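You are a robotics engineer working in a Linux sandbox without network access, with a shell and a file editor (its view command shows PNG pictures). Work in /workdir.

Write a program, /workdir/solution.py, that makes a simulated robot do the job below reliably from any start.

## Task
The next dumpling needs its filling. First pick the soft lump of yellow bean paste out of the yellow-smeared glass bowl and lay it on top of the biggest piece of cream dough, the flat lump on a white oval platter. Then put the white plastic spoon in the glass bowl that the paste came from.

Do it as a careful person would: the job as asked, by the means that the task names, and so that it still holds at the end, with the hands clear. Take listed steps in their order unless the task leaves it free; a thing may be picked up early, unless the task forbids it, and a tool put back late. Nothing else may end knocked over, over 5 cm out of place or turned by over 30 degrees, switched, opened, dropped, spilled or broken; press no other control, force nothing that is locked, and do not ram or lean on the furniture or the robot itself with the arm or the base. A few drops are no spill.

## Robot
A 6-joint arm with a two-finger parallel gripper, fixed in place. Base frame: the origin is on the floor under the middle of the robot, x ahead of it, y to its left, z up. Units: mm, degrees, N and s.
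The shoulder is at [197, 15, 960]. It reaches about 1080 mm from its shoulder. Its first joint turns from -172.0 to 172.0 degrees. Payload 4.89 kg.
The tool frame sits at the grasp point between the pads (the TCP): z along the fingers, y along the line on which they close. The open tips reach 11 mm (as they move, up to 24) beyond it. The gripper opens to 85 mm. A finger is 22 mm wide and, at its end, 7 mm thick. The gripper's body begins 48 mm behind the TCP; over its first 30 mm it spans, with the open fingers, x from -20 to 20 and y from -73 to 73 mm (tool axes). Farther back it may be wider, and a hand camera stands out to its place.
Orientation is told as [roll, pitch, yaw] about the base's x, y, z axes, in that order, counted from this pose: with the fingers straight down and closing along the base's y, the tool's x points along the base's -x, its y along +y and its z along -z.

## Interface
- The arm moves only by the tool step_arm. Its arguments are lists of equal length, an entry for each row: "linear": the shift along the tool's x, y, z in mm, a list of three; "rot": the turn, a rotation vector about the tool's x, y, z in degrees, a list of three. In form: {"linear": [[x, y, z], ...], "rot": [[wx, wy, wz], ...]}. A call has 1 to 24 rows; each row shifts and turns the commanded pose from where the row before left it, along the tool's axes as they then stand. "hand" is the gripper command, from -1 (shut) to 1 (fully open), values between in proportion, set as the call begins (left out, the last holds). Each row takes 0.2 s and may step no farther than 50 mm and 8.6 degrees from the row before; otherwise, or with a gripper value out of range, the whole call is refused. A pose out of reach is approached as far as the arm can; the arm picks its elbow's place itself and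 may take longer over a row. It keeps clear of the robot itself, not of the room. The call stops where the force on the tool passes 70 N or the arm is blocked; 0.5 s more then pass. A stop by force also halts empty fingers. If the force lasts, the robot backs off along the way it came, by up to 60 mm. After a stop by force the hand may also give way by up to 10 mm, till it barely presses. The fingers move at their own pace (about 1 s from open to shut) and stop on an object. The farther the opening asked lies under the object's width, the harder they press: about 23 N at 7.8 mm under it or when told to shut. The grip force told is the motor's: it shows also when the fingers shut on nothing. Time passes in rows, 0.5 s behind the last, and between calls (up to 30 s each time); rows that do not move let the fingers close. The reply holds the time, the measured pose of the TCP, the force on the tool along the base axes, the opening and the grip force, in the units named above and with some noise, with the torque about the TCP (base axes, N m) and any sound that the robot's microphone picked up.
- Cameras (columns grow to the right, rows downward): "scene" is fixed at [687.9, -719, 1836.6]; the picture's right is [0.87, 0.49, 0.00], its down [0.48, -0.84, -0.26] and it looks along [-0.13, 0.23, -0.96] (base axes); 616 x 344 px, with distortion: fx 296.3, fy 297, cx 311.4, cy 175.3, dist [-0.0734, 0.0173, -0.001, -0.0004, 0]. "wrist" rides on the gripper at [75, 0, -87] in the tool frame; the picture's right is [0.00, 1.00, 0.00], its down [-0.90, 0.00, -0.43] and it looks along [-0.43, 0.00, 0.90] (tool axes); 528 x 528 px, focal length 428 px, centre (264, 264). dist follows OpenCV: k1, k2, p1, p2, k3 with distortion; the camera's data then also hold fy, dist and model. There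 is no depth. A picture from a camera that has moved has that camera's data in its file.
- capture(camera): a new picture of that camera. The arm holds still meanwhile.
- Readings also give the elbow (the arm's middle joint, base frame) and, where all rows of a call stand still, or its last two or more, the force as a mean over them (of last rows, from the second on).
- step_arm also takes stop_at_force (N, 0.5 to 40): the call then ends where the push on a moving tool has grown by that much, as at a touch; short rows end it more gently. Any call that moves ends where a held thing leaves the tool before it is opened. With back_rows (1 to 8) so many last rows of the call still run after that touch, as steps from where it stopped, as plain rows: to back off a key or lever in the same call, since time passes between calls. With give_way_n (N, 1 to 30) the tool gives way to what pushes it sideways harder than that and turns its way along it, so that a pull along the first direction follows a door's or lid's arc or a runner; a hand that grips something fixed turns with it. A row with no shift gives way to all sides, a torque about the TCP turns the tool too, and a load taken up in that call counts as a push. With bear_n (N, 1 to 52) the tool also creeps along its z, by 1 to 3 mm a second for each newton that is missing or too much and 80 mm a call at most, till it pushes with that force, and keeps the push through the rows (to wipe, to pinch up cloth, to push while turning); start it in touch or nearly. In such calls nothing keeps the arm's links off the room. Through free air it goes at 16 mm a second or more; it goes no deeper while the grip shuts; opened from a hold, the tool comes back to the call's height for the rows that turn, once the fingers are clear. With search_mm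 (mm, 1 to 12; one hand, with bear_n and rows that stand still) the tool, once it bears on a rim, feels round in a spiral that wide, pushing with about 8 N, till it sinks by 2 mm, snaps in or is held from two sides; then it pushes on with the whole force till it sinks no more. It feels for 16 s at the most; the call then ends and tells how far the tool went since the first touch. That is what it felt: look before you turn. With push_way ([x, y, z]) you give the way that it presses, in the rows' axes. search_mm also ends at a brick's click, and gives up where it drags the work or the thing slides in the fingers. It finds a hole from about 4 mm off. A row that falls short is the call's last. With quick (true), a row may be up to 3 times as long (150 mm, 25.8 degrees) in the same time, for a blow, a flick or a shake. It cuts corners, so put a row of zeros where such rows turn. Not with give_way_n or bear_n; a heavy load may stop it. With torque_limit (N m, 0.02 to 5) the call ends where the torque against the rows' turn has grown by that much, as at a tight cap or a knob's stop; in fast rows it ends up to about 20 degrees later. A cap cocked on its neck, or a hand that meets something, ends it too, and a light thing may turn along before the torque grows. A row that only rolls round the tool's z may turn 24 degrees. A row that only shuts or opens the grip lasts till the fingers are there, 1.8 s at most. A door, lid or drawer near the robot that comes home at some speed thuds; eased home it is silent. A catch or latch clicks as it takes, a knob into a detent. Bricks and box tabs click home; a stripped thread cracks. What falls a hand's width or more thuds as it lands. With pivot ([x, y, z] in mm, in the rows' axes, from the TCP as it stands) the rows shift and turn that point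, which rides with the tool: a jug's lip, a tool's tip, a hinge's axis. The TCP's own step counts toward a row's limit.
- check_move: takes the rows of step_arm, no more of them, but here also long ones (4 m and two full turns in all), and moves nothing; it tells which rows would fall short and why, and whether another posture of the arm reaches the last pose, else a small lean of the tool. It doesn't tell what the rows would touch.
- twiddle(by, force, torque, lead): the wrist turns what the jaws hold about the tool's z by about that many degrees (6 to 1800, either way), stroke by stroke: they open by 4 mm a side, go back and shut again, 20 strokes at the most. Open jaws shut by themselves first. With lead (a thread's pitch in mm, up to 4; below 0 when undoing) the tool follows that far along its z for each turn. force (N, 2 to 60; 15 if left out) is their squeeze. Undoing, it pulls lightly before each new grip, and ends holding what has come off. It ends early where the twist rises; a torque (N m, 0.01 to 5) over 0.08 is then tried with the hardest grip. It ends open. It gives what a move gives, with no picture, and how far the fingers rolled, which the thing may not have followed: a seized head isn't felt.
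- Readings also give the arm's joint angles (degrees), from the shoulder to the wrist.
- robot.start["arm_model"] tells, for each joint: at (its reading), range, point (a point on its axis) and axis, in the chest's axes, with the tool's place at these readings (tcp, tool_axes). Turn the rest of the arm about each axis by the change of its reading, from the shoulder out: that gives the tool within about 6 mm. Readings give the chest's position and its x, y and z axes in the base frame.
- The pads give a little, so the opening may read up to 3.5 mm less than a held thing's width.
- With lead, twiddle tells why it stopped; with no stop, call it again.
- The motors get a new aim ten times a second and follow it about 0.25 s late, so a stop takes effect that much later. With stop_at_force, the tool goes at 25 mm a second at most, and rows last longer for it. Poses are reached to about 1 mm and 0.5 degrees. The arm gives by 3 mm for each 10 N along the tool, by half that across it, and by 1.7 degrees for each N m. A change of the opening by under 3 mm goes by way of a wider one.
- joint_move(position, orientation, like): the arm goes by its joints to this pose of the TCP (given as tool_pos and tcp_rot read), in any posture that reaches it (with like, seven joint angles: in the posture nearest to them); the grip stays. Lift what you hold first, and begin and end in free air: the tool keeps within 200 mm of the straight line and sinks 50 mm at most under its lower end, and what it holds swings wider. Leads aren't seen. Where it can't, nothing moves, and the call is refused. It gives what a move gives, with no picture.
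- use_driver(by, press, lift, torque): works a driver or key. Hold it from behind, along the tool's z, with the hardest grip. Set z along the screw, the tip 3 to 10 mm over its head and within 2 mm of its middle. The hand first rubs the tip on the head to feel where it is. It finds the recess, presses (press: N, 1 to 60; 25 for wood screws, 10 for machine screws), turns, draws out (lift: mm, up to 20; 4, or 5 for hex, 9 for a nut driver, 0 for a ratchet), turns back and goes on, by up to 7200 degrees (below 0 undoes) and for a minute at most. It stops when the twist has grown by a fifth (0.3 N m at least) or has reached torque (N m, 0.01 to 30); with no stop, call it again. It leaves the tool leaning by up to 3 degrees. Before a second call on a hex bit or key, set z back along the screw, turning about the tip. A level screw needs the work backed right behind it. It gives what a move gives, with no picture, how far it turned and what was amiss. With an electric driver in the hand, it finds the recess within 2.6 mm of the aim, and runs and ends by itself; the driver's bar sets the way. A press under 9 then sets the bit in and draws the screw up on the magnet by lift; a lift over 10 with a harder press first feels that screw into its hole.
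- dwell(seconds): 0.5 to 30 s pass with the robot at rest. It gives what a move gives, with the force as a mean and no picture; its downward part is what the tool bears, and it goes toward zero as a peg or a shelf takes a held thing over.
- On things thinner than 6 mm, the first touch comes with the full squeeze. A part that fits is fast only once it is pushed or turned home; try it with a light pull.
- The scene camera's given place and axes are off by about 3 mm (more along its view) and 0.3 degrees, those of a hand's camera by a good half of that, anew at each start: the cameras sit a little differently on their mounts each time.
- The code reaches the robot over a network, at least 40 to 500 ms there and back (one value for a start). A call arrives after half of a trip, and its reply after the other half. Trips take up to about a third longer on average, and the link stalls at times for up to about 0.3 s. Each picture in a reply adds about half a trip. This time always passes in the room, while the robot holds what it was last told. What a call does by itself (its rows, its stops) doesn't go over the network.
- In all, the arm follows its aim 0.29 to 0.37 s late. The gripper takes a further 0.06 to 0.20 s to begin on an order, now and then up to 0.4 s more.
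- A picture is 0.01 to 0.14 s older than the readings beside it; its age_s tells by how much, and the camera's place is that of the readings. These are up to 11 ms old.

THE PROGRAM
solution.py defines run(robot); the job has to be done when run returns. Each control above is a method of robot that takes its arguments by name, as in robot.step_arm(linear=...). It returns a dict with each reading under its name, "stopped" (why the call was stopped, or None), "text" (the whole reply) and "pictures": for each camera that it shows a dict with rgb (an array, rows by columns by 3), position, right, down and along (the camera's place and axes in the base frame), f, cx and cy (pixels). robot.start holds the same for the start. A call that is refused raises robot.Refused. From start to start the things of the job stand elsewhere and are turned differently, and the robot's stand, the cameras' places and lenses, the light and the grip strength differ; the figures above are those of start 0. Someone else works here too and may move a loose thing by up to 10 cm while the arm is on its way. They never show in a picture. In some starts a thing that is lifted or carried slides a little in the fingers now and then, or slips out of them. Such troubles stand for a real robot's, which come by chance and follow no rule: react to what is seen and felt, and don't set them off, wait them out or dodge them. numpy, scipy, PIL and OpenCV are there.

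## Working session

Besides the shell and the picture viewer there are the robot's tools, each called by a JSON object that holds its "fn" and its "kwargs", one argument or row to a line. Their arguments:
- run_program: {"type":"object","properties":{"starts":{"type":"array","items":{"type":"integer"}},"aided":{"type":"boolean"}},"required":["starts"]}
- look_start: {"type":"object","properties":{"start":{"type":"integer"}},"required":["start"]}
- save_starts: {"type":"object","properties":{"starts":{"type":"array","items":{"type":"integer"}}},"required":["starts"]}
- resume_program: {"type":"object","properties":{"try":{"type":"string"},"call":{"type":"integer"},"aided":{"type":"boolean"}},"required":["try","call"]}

Start 0 reads:
time_s: 0.0
tool_pos: [237.9, -407.7, 1060.4]
tcp_rot: [0.0, 0.0, 0.0]
force: [0.0, 1.3, -0.1]
torque: [0.02, -0.01, 0.03]
grip_width: 85.2
grip_force: 0.0
joint angles: [-84.0, -8.1, 0.0, 109.6, 101.5, 90.0, -84.0]
elbow: [58.9, 58.4, 1382.5]
chest position: [0.0, -0.1, 959.9]
chest axes: [[1.0, 0.0, 0.0], [0.0, 1.0, 0.0], [0.0, 0.0, 1.0]]
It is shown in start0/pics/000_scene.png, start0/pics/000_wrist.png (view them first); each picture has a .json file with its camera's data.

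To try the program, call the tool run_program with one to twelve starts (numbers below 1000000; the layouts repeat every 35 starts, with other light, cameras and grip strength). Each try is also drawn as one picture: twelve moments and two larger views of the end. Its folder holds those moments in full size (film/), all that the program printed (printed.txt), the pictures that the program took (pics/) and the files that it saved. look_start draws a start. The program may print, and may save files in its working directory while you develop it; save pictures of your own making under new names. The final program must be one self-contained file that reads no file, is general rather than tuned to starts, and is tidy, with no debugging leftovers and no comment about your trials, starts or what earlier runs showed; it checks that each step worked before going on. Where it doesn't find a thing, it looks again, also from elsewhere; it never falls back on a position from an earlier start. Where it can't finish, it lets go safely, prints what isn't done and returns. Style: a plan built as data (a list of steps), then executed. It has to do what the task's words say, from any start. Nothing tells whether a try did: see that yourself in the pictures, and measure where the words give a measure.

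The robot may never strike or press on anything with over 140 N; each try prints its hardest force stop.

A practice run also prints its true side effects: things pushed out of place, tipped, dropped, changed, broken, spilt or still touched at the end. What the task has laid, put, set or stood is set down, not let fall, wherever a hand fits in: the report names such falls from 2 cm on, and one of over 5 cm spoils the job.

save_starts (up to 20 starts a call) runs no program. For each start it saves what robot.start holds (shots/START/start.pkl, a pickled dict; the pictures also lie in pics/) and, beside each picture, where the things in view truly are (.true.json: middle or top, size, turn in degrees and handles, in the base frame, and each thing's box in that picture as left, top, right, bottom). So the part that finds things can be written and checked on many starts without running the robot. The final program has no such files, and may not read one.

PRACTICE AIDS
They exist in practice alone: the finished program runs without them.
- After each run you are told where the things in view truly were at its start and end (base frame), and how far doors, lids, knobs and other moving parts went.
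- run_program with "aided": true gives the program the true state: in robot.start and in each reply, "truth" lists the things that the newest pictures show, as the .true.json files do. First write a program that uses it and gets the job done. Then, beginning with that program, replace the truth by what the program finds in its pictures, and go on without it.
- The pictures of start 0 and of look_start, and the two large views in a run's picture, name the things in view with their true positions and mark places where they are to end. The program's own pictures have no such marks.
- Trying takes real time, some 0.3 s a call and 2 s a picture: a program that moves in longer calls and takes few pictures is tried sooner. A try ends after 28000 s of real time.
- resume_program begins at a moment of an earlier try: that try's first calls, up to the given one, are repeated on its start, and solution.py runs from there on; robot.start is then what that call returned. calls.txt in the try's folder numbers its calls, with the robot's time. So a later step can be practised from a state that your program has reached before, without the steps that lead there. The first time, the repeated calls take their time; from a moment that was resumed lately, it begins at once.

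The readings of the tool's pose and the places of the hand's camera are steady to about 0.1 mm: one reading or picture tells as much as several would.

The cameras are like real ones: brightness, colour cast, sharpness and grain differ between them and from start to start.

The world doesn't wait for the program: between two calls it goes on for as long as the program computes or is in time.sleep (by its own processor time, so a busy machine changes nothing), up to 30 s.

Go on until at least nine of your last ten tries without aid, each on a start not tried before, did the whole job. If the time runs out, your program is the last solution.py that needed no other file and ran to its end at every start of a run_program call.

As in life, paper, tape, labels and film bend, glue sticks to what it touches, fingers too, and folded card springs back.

```bash
cd /workdir && ls -laR . | head -50 && cat start0/pics/*.json && nproc && free -g && python3 -c "import cv2, scipy, numpy; print(cv2.__version__, scipy.__version__, numpy.__version__)"; pip list 2>/dev/null
```

```text
.:
total 16
drwxr-xr-x  4 agent agent 4096 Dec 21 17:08 .
drwxr-xr-x 22 root  root  4096 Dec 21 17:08 ..
drwxr-xr-x  2 agent agent 4096 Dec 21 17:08 pics
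drwxr-xr-x  3 agent agent 4096 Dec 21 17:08 start0

./pics:
total 8
drwxr-xr-x 2 agent agent 4096 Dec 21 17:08 .
drwxr-xr-x 4 agent agent 4096 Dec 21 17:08 ..

./start0:
total 12
drwxr-xr-x 3 agent agent 4096 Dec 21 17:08 .
drwxr-xr-x 4 agent agent 4096 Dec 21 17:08 ..
drwxr-xr-x 2 agent agent 4096 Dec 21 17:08 pics

./start0/pics:
total 696
drwxr-xr-x 2 agent agent   4096 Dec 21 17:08 .
drwxr-xr-x 3 agent agent   4096 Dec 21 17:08 ..
-rw-r--r-- 1 agent agent    271 Jan  1  1970 000_scene.json
-rw-r--r-- 1 agent agent 301051 Jan  1  1970 000_scene.png
-rw-r--r-- 1 agent agent    191 Jan  1  1970 000_wrist.json
-rw-r--r-- 1 agent agent 392573 Jan  1  1970 000_wrist.png
{"position": [687.9, -719.0, 1836.6], "right": [0.87, 0.4931, 0.0], "down": [0.4757, -0.8392, -0.2636], "along": [-0.13, 0.2293, -0.9646], "f": 296.3, "cx": 311.4, "cy": 175.3, "fy": 297.0, "dist": [-0.0734, 0.0173, -0.001, -0.0004, 0], "model": "radial", "age_s": 0.101}{"position": [162.5, -407.2, 1147.7], "right": [0.0, 1.0, 0.0007], "down": [0.9033, -0.0004, 0.4291], "along": [0.4291, 0.0006, -0.9033], "f": 427.7, "cx": 264.0, "cy": 264.0, "age_s": 0.041}2
               total        used        free      shared  buff/cache   available
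Mem:               3           0           3           0           0           3
Swap:              0           0           0
4.12.0 1.16.1 2.3.5
```

View /workdir/start0/pics/000_scene.png

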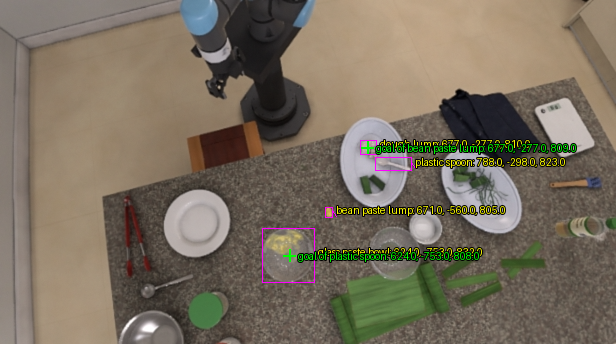

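View /workdir/start0/pics/000_wrist.png

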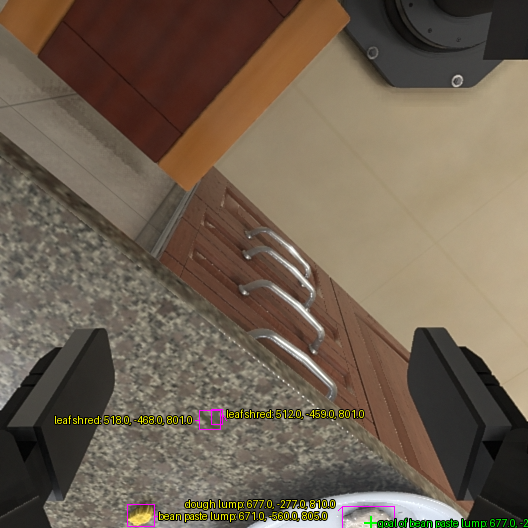

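{"fn": "save_starts", "kwargs": {
  "starts": [0,1,2,3,4,5,6,7,8,9,10,11,12,13,14,15,16,17,18,19]
}}

```text
shots/0: start.pkl, pics/000_scene.true.json, pics/000_wrist.true.json
shots/1: start.pkl, pics/000_scene.true.json, pics/000_wrist.true.json
shots/2: start.pkl, pics/000_scene.true.json, pics/000_wrist.true.json
shots/3: start.pkl, pics/000_scene.true.json, pics/000_wrist.true.json
shots/4: start.pkl, pics/000_scene.true.json, pics/000_wrist.true.json
shots/5: start.pkl, pics/000_scene.true.json, pics/000_wrist.true.json
shots/6: start.pkl, pics/000_scene.true.json, pics/000_wrist.true.json
shots/7: start.pkl, pics/000_scene.true.json, pics/000_wrist.true.json
shots/8: start.pkl, pics/000_scene.true.json, pics/000_wrist.true.json
shots/9: start.pkl, pics/000_scene.true.json, pics/000_wrist.true.json
shots/10: start.pkl, pics/000_scene.true.json, pics/000_wrist.true.json
shots/11: start.pkl, pics/000_scene.true.json, pics/000_wrist.true.json
shots/12: start.pkl, pics/000_scene.true.json, pics/000_wrist.true.json
shots/13: start.pkl, pics/000_scene.true.json, pics/000_wrist.true.json
shots/14: start.pkl, pics/000_scene.true.json, pics/000_wrist.true.json
shots/15: start.pkl, pics/000_scene.true.json, pics/000_wrist.true.json
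shots/16: start.pkl, pics/000_scene.true.json, pics/000_wrist.true.json
shots/17: start.pkl, pics/000_scene.true.json, pics/000_wrist.true.json
shots/18: start.pkl, pics/000_scene.true.json, pics/000_wrist.true.json
shots/19: start.pkl, pics/000_scene.true.json, pics/000_wrist.true.json
```

{"fn": "look_start", "kwargs": {
  "start": 1
}}

```text
time_s: 0.0
tool_pos: [515.3, -217.4, 1119.5]
tcp_rot: [0.0, 0.0, 0.0]
force: [-0.4, -0.8, -0.6]
torque: [0.0, -0.02, -0.02]
grip_width: 85.4
grip_force: 0.2
joint angles: [-40.9, -0.7, 0.0, 94.1, 93.4, 90.0, -41.0]
elbow: [61.5, 9.3, 1384.4]
chest position: [-0.1, -0.1, 960.2]
chest axes: [[1.0, 0.0002, 0.0], [-0.0002, 1.0, 0.0], [0.0, 0.0, 1.0]]
pictures: runs/002_start1/pics/000_scene.png, runs/002_start1/pics/000_wrist.png
```

{"fn": "save_starts", "kwargs": {
  "starts": [20,21,22,23,24,25,26,27,28,29,30,31,32,33,34]
}}

```text
shots/20: start.pkl, pics/000_scene.true.json, pics/000_wrist.true.json
shots/21: start.pkl, pics/000_scene.true.json, pics/000_wrist.true.json
shots/22: start.pkl, pics/000_scene.true.json, pics/000_wrist.true.json
shots/23: start.pkl, pics/000_scene.true.json, pics/000_wrist.true.json
shots/24: start.pkl, pics/000_scene.true.json, pics/000_wrist.true.json
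shots/25: start.pkl, pics/000_scene.true.json, pics/000_wrist.true.json
shots/26: start.pkl, pics/000_scene.true.json, pics/000_wrist.true.json
shots/27: start.pkl, pics/000_scene.true.json, pics/000_wrist.true.json
shots/28: start.pkl, pics/000_scene.true.json, pics/000_wrist.true.json
shots/29: start.pkl, pics/000_scene.true.json, pics/000_wrist.true.json
shots/30: start.pkl, pics/000_scene.true.json, pics/000_wrist.true.json
shots/31: start.pkl, pics/000_scene.true.json, pics/000_wrist.true.json
shots/32: start.pkl, pics/000_scene.true.json, pics/000_wrist.true.json
shots/33: start.pkl, pics/000_scene.true.json, pics/000_wrist.true.json
shots/34: start.pkl, pics/000_scene.true.json, pics/000_wrist.true.json
```

```bash
cd /workdir && ls -R shots/0 runs; cat shots/0/pics/000_scene.true.json; echo; cat shots/0/pics/000_wrist.true.json; echo; python3 -c "
import pickle
d=pickle.load(open('shots/0/start.pkl','rb'))
for k,v in d.items():
    if k=='pictures':
        for c,p in v.items():
            print(c,{a:(b if a!='rgb' else (b.shape,b.dtype)) for a,b in p.items()})
    else: print(k,repr(v))
"
```

```text
runs:
002_start1

runs/002_start1:
pics

runs/002_start1/pics:
000_scene.json
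000_scene.png
000_wrist.json
000_wrist.png

shots/0:
pics
start.pkl

shots/0/pics:
000_scene.json
000_scene.png
000_scene.true.json
000_wrist.json
000_wrist.png
000_wrist.true.json
{"time_s": 0.0, "things": [{"name": "bean paste lump", "centre": [671.0, -560.0, 805.0], "corners": [[686.0, -565.0, 802.0], [668.0, -545.0, 805.0], [656.0, -549.0, 806.0], [677.0, -576.0, 803.0]], "top_z": 812.0, "box": [325, 207, 332, 217]}, {"name": "dough lump", "centre": [677.0, -277.0, 810.0], "corners": [[685.0, -306.0, 810.0], [702.0, -256.0, 809.0], [672.0, -252.0, 810.0], [655.0, -293.0, 810.0]], "top_z": 817.0, "box": [360, 140, 376, 154]}, {"name": "plastic spoon", "centre": [788.0, -298.0, 823.0], "size": [129.0, 30.0, 12.0], "yaw": -174.0, "tilt": 14, "foot_top_z": [801.0, 844.0], "box": [375, 157, 411, 170]}, {"name": "glass paste bowl", "centre": [624.0, -753.0, 832.0], "size": [169.0, 169.0, 64.0], "yaw": -28.0, "tilt": 0, "foot_top_z": [800.0, 864.0], "box": [262, 228, 314, 282]}, {"name": "leaf shred", "centre": [512.0, -459.0, 801.0], "corners": [[519.0, -459.0, 801.0], [520.0, -453.0, 801.0], [501.0, -464.0, 801.0], [501.0, -464.0, 801.0]], "top_z": 801.0}, {"name": "leaf shred", "centre": [518.0, -468.0, 801.0], "corners": [[529.0, -461.0, 801.0], [528.0, -456.0, 801.0], [502.0, -474.0, 801.0], [505.0, -475.0, 801.0]], "top_z": 801.0}]}
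{"time_s": 0.0, "things": [{"name": "bean paste lump", "centre": [671.0, -560.0, 805.0], "corners": [[686.0, -565.0, 802.0], [668.0, -545.0, 805.0], [656.0, -549.0, 806.0], [677.0, -576.0, 803.0]], "top_z": 812.0, "box": [127, 504, 154, 526]}, {"name": "dough lump", "centre": [677.0, -277.0, 810.0], "corners": [[685.0, -306.0, 810.0], [702.0, -256.0, 809.0], [672.0, -252.0, 810.0], [655.0, -293.0, 810.0]], "top_z": 817.0, "box": [342, 506, 394, 528]}, {"name": "plastic spoon", "centre": [788.0, -298.0, 823.0], "size": [129.0, 30.0, 12.0], "yaw": -174.0, "tilt": 14, "foot_top_z": [801.0, 844.0]}, {"name": "glass paste bowl", "centre": [624.0, -753.0, 832.0], "size": [169.0, 169.0, 64.0], "yaw": -28.0, "tilt": 0, "foot_top_z": [800.0, 864.0]}, {"name": "leaf shred", "centre": [512.0, -459.0, 801.0], "corners": [[519.0, -459.0, 801.0], [520.0, -453.0, 801.0], [501.0, -464.0, 801.0], [501.0, -464.0, 801.0]], "top_z": 801.0, "box": [211, 409, 222, 424]}, {"name": "leaf shred", "centre": [518.0, -468.0, 801.0], "corners": [[529.0, -461.0, 801.0], [528.0, -456.0, 801.0], [502.0, -474.0, 801.0], [505.0, -475.0, 801.0]], "top_z": 801.0, "box": [199, 410, 220, 429]}]}
stopped None
text 'time_s: 0.0\ntool_pos: [237.9, -407.7, 1060.4]\ntcp_rot: [0.0, 0.0, 0.0]\nforce: [0.0, 1.3, -0.1]\ntorque: [0.02, -0.01, 0.03]\ngrip_width: 85.2\ngrip_force: 0.0\njoint angles: [-84.0, -8.1, 0.0, 109.6, 101.5, 90.0, -84.0]\nelbow: [58.9, 58.4, 1382.5]\nchest position: [0.0, -0.1, 959.9]\nchest axes: [[1.0, 0.0, 0.0], [0.0, 1.0, 0.0], [0.0, 0.0, 1.0]]'
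time_s 0.0
tool_pos [237.9, -407.7, 1060.4]
tcp_rot [0.0, 0.0, 0.0]
force [0.0, 1.3, -0.1]
torque [0.02, -0.01, 0.03]
grip_width 85.2
grip_force 0.0
joint angles [-84.0, -8.1, 0.0, 109.6, 101.5, 90.0, -84.0]
elbow [58.9, 58.4, 1382.5]
chest position [0.0, -0.1, 959.9]
chest axes [[1.0, 0.0, 0.0], [0.0, 1.0, 0.0], [0.0, 0.0, 1.0]]
scene {'position': array([ 687.9, -719. , 1836.6]), 'right': array([0.87  , 0.4931, 0.    ]), 'down': array([ 0.4757, -0.8392, -0.2636]), 'along': array([-0.13  ,  0.2293, -0.9646]), 'f': 296.3, 'cx': 311.4, 'cy': 175.3, 'fy': 297.0, 'dist': array([-0.0734,  0.0173, -0.001 , -0.0004,  0.    ]), 'model': 'radial', 'age_s': 0.101, 'rgb': ((344, 616, 3), dtype('uint8'))}
wrist {'position': array([ 162.5, -407.2, 1147.7]), 'right': array([0.e+00, 1.e+00, 7.e-04]), 'down': array([ 9.033e-01, -4.000e-04,  4.291e-01]), 'along': array([ 4.291e-01,  6.000e-04, -9.033e-01]), 'f': 427.7, 'cx': 264.0, 'cy': 264.0, 'age_s': 0.041, 'rgb': ((528, 528, 3), dtype('uint8'))}
arm_model {'at': [-83.96, -8.11, 0.0, 109.62, 101.52, 90.0, -83.96], 'range': [[-170.0, 170.0], [-95.0, 112.0], [0.0, 0.0], [2.0, 164.0], [-66.0, 273.0], [-170.0, 170.0], [-175.0, 175.0]], 'point': [[60.0, 0.0, 0.0], [197.2, 14.5, 0.0], [197.2, 14.5, 0.0], [60.7, 60.4, 420.7], [101.1, -321.6, 342.5], [227.3, -308.3, 342.5], [237.9, -407.7, 242.5]], 'axis': [[0.0, 0.0, 1.0], [0.9945, 0.1052, 0.0], [0.0, 0.0, 0.0], [0.9945, 0.1052, 0.0], [-0.9945, -0.1052, 0.0], [-0.1052, 0.9945, -0.0001], [0.0, -0.0001, -1.0]], 'slides': [False, False, False, False, False, False, False], 'tcp': [237.9, -407.7, 100.5], 'tool_axes': [[-1.0, 0.0, 0.0], [0.0, 1.0, -0.0001], [0.0, -0.0001, -1.0]]}
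```

View /workdir/runs/002_start1/pics/000_scene.png

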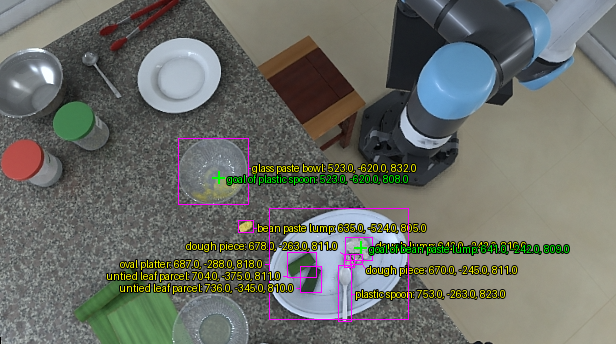

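View /workdir/runs/002_start1/pics/000_wrist.png

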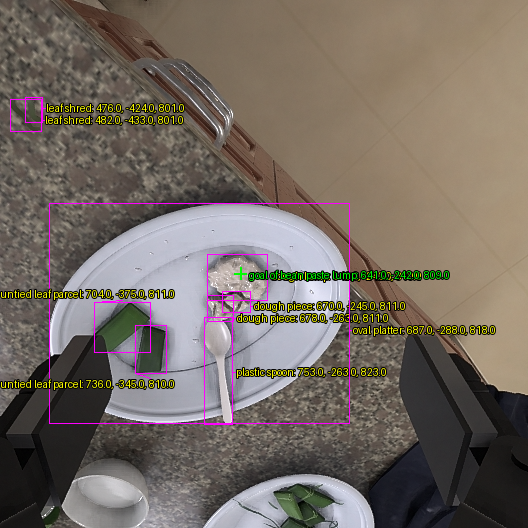

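```bash
cd /workdir && cat > tab.py <<'E'
import json,pickle,numpy as np
for s in range(35):
    d=pickle.load(open(f'shots/{s}/start.pkl','rb'))
    T={}
    for c in ('scene','wrist'):
        for t in json.load(open(f'shots/{s}/pics/000_{c}.true.json'))['things']:
            T.setdefault(t['name'],t)
    def g(n):
        t=T.get(n)
        if not t: return '-'
        return str([int(x) for x in t['centre']])+(f" y{t['yaw']:.0f} t{t['tilt']}" if 'yaw' in t else f" top{t['top_z']:.0f}")
    p=T.get('bean paste lump');b=T.get('glass paste bowl')
    dd=np.hypot(*(np.array(p['centre'])-b['centre'])[:2]) if p and b else -1
    print(s,'P',g('bean paste lump'),'B',g('glass paste bowl'),f'd={dd:.0f}','D',g('dough lump'),'S',g('plastic spoon'),'PL',g('oval platter'),'cam',d['pictures']['scene']['position'],round(d['pictures']['scene']['f']),d['pictures']['scene']['rgb'].shape, d['pictures']['wrist']['f'],'tool',d['tool_pos'])
import collections
C=collections.Counter()
for s in range(35):
    for c in ('scene','wrist'):
        for t in json.load(open(f'shots/{s}/pics/000_{c}.true.json'))['things']: C[t['name']]+=1
print(C)
E
python3 tab.py
python3 - <<'E'
import pickle,numpy as np,cv2
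for k in range(0,35,6):
    ims=[]
    for s in range(k,k+6):
        if s<35:
            im=pickle.load(open(f'/workdir/shots/{s}/start.pkl','rb'))['pictures']['scene']['rgb'][:,:,::-1].copy()
            im=cv2.resize(im,(924,516),interpolation=cv2.INTER_CUBIC)
            cv2.putText(im,str(s),(5,25),0,0.9,(0,0,255),2)
        else: im=np.zeros((516,924,3),np.uint8)
        ims.append(im)
    cv2.imwrite(f'/workdir/pics/m{k}.png',np.vstack([np.hstack(ims[i:i+2]) for i in (0,2,4)]))
E
```

```text
0 P [671, -560, 805] top812 B [624, -753, 832] y-28 t0 d=199 D [677, -277, 810] top817 S [788, -298, 823] y-174 t14 PL - cam [ 687.9 -719.  1836.6] 296 (344, 616, 3) 427.7 tool [237.9, -407.7, 1060.4]
1 P [635, -524, 805] top812 B [523, -620, 832] y-140 t0 d=148 D [642, -242, 810] top817 S [753, -263, 823] y-174 t14 PL [687, -288, 818] y-150 t0 cam [ 764.7 -343.  1790.7] 404 (344, 616, 3) 427.7 tool [515.3, -217.4, 1119.5]
2 P [777, -524, 805] top812 B [697, -717, 832] y-106 t0 d=209 D [783, -242, 810] top817 S [894, -263, 823] y-174 t14 PL - cam [ 537.9 -450.2 1923.1] 436 (344, 616, 3) 427.7 tool [589.8, 99.5, 1044.9]
3 P [706, -524, 805] top812 B [678, -727, 832] y-45 t0 d=205 D [712, -242, 810] top817 S [824, -263, 823] y-174 t14 PL - cam [ 445.8 -221.  1841.5] 323 (344, 616, 3) 427.7 tool [178.3, -431.4, 1074.3]
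4 P [741, -489, 805] top812 B [677, -679, 832] y-88 t0 d=200 D [748, -207, 810] top817 S [859, -227, 823] y-174 t14 PL - cam [ 950.3 -376.6 1840.2] 406 (344, 616, 3) 427.7 tool [328.6, -422.9, 1032.1]
5 P [706, -595, 805] top812 B [673, -719, 832] y-42 t0 d=128 D [712, -313, 810] top817 S [824, -334, 823] y-174 t14 PL - cam [ 585.5 -134.1 1874.5] 383 (344, 616, 3) 427.7 tool [571.6, 94.2, 1077.0]
6 P [671, -560, 805] top812 B [541, -689, 832] y-142 t0 d=183 D [677, -277, 810] top817 S [788, -298, 823] y-174 t14 PL - cam [ 853.2 -353.  1758.2] 313 (344, 616, 3) 427.7 tool [157.5, -596.0, 1077.2]
7 P [671, -489, 805] top812 B [598, -593, 832] y-141 t0 d=127 D [677, -207, 810] top817 S [788, -227, 823] y-174 t14 PL - cam [ 253.6 -210.  1790.7] 436 (344, 616, 3) 427.7 tool [572.6, 118.8, 1089.9]
8 P [706, -595, 805] top812 B [615, -672, 832] y162 t0 d=119 D [712, -313, 810] top817 S [824, -334, 823] y-174 t14 PL - cam [ 842.2 -469.5 1804.8] 436 (344, 616, 3) 427.7 tool [355.7, -281.1, 1054.6]
9 P [741, -560, 805] top812 B [658, -753, 832] y-56 t0 d=210 D [748, -277, 810] top817 S [859, -298, 823] y-174 t14 PL - cam [ 950.  -378.7 1827.9] 351 (344, 616, 3) 427.7 tool [258.4, -392.6, 1104.3]
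10 P [671, -489, 805] top812 B [575, -539, 832] y18 t0 d=108 D [677, -207, 810] top817 S [788, -227, 823] y-174 t14 PL - cam [ 776.3 -343.1 1782.8] 339 (344, 616, 3) 427.7 tool [211.6, -398.2, 1105.5]
11 P [741, -560, 805] top812 B [727, -759, 832] y-174 t0 d=199 D [748, -277, 810] top817 S [859, -298, 823] y-174 t14 PL [793, -323, 818] y-150 t0 cam [ 955.2 -384.5 1856.5] 436 (344, 616, 3) 427.7 tool [532.7, -113.9, 1025.1]
12 P [706, -595, 805] top812 B [619, -658, 832] y-3 t0 d=107 D [712, -313, 810] top817 S [824, -334, 823] y-174 t14 PL - cam [ 663.8 -499.1 1826.2] 346 (344, 616, 3) 427.7 tool [286.2, -368.5, 1099.4]
13 P [706, -524, 805] top812 B [532, -643, 832] y143 t0 d=211 D [712, -242, 810] top817 S [824, -263, 823] y-174 t14 PL - cam [ 585.1  -96.2 1788.8] 367 (344, 616, 3) 427.7 tool [328.2, -339.1, 1104.5]
14 P [741, -489, 805] top812 B [638, -539, 832] y-151 t0 d=114 D [748, -207, 810] top817 S [859, -227, 823] y-174 t14 PL - cam [ 790.6  -27.  1740.5] 390 (344, 616, 3) 427.7 tool [367.6, -345.8, 1029.6]
15 P [741, -489, 805] top812 B [677, -602, 832] y70 t0 d=130 D [748, -207, 810] top817 S [859, -227, 823] y-174 t14 PL - cam [ 795.3 -226.4 1768.2] 307 (344, 616, 3) 427.7 tool [272.5, -560.2, 1025.8]
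16 P [741, -560, 805] top812 B [704, -759, 832] y-56 t0 d=202 D [748, -277, 810] top817 S [859, -298, 823] y-174 t14 PL - cam [1069.4 -243.6 2165.5] 400 (344, 616, 3) 427.7 tool [139.3, -584.9, 1108.1]
17 P [706, -524, 805] top812 B [579, -632, 832] y179 t0 d=167 D [712, -242, 810] top817 S [824, -263, 823] y-174 t14 PL - cam [ 534.8 -730.7 1768.3] 308 (344, 616, 3) 427.7 tool [295.1, -559.9, 1025.5]
18 P [635, -524, 805] top812 B [596, -686, 832] y-9 t0 d=167 D [642, -242, 810] top817 S [753, -263, 823] y-174 t14 PL [687, -288, 818] y-150 t0 cam [ 554.5 -669.  1835.3] 296 (344, 616, 3) 427.7 tool [545.0, -145.9, 1041.4]
19 P [741, -560, 805] top812 B [721, -680, 832] y-168 t0 d=122 D [748, -277, 810] top817 S [859, -298, 823] y-174 t14 PL [793, -323, 818] y-151 t0 cam [ 451.4 -525.  1811.8] 436 (344, 616, 3) 427.7 tool [478.0, -341.7, 1043.7]
20 P [706, -525, 805] top812 B [670, -621, 832] y-136 t0 d=103 D [712, -242, 810] top817 S [824, -263, 823] y-174 t14 PL [758, -288, 818] y-151 t0 cam [ 844.3 -218.1 1787. ] 412 (344, 616, 3) 427.7 tool [559.7, -30.9, 1064.8]
21 P [741, -489, 805] top812 B [693, -711, 832] y-86 t0 d=227 D [748, -207, 810] top817 S [859, -228, 823] y-174 t14 PL [793, -252, 818] y-151 t0 cam [ 866.4 -587.8 1876. ] 363 (344, 616, 3) 427.7 tool [560.1, 17.7, 1056.6]
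22 P [741, -489, 805] top812 B [613, -648, 832] y48 t0 d=204 D [748, -207, 810] top817 S [859, -227, 823] y-174 t14 PL [793, -252, 818] y-150 t0 cam [ 568.8 -582.8 1817.9] 322 (344, 616, 3) 427.7 tool [442.8, -251.8, 1075.9]
23 P [741, -560, 805] top812 B [645, -693, 832] y-107 t0 d=164 D [748, -277, 810] top817 S [859, -298, 823] y-174 t14 PL [793, -323, 818] y-150 t0 cam [ 915.3 -669.5 1782. ] 400 (344, 616, 3) 427.7 tool [596.1, -141.5, 1054.9]
24 P [671, -560, 805] top812 B [569, -626, 832] y91 t0 d=121 D [677, -277, 810] top817 S [788, -298, 823] y-174 t14 PL [723, -323, 818] y-151 t0 cam [ 775.4 -485.9 1802.5] 436 (344, 616, 3) 427.7 tool [559.6, -32.2, 1048.8]
25 P [741, -560, 805] top812 B [726, -695, 832] y82 t0 d=136 D [748, -277, 810] top817 S [859, -298, 823] y-174 t14 PL [793, -323, 818] y-150 t0 cam [ 486.3 -541.6 1844.9] 436 (344, 616, 3) 427.7 tool [551.1, -74.3, 1039.5]
26 P [706, -524, 805] top812 B [551, -614, 832] y121 t0 d=179 D [712, -242, 810] top817 S [824, -263, 823] y-174 t14 PL - cam [ 733.6 -581.  1788.4] 365 (344, 616, 3) 427.7 tool [380.4, -272.2, 1058.1]
27 P [671, -489, 805] top812 B [485, -537, 832] y-137 t0 d=192 D [677, -207, 810] top817 S [788, -228, 823] y-174 t14 PL [723, -252, 818] y-151 t0 cam [ 626.2 -510.5 1765.6] 368 (344, 616, 3) 427.7 tool [550.6, -311.7, 1020.5]
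28 P [635, -524, 805] top812 B [628, -691, 832] y178 t0 d=167 D [642, -242, 810] top817 S [753, -263, 823] y-174 t14 PL [687, -288, 818] y-150 t0 cam [ 705.1 -413.2 1869.1] 436 (344, 616, 3) 427.7 tool [443.5, -97.3, 1051.1]
29 P [706, -524, 805] top812 B [629, -701, 832] y-52 t0 d=193 D [712, -242, 810] top817 S [824, -263, 823] y-174 t14 PL [758, -288, 818] y-150 t0 cam [ 855.2 -405.3 1832.2] 436 (344, 616, 3) 427.7 tool [524.0, -240.1, 1078.0]
30 P [671, -489, 805] top812 B [627, -655, 832] y51 t0 d=172 D [677, -207, 810] top817 S [788, -227, 823] y-174 t14 PL [723, -252, 818] y-150 t0 cam [ 877.  -274.2 1809.2] 419 (344, 616, 3) 427.7 tool [401.6, -266.2, 1104.2]
31 P [706, -525, 805] top812 B [684, -685, 832] y113 t0 d=162 D [712, -242, 810] top817 S [824, -263, 823] y-174 t14 PL [758, -288, 818] y-151 t0 cam [ 728.2 -567.2 1848.8] 306 (344, 616, 3) 427.7 tool [480.2, -309.3, 1024.5]
32 P [671, -489, 805] top812 B [692, -663, 832] y-146 t0 d=175 D [677, -207, 810] top817 S [788, -227, 823] y-174 t14 PL [723, -252, 818] y-150 t0 cam [ 877.9 -608.2 1802.7] 343 (344, 616, 3) 427.7 tool [447.7, -232.6, 1099.3]
33 P [706, -524, 805] top812 B [691, -727, 832] y-173 t0 d=204 D [712, -242, 810] top817 S [824, -263, 823] y-174 t14 PL [758, -288, 818] y-150 t0 cam [ 854.8 -399.5 1870.3] 436 (344, 616, 3) 427.7 tool [626.4, 8.3, 1055.6]
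34 P [706, -524, 805] top812 B [625, -681, 832] y113 t0 d=177 D [712, -242, 810] top817 S [824, -263, 823] y-174 t14 PL [758, -288, 818] y-150 t0 cam [ 861.1 -532.3 1822.2] 436 (344, 616, 3) 427.7 tool [415.1, -275.7, 1096.3]
Counter({'dough piece': 76, 'leaf shred': 74, 'bean paste lump': 70, 'dough lump': 70, 'plastic spoon': 70, 'glass paste bowl': 70, 'oval platter': 36, 'untied leaf parcel': 32, 'dinner plate': 10, 'tongs': 6})
```

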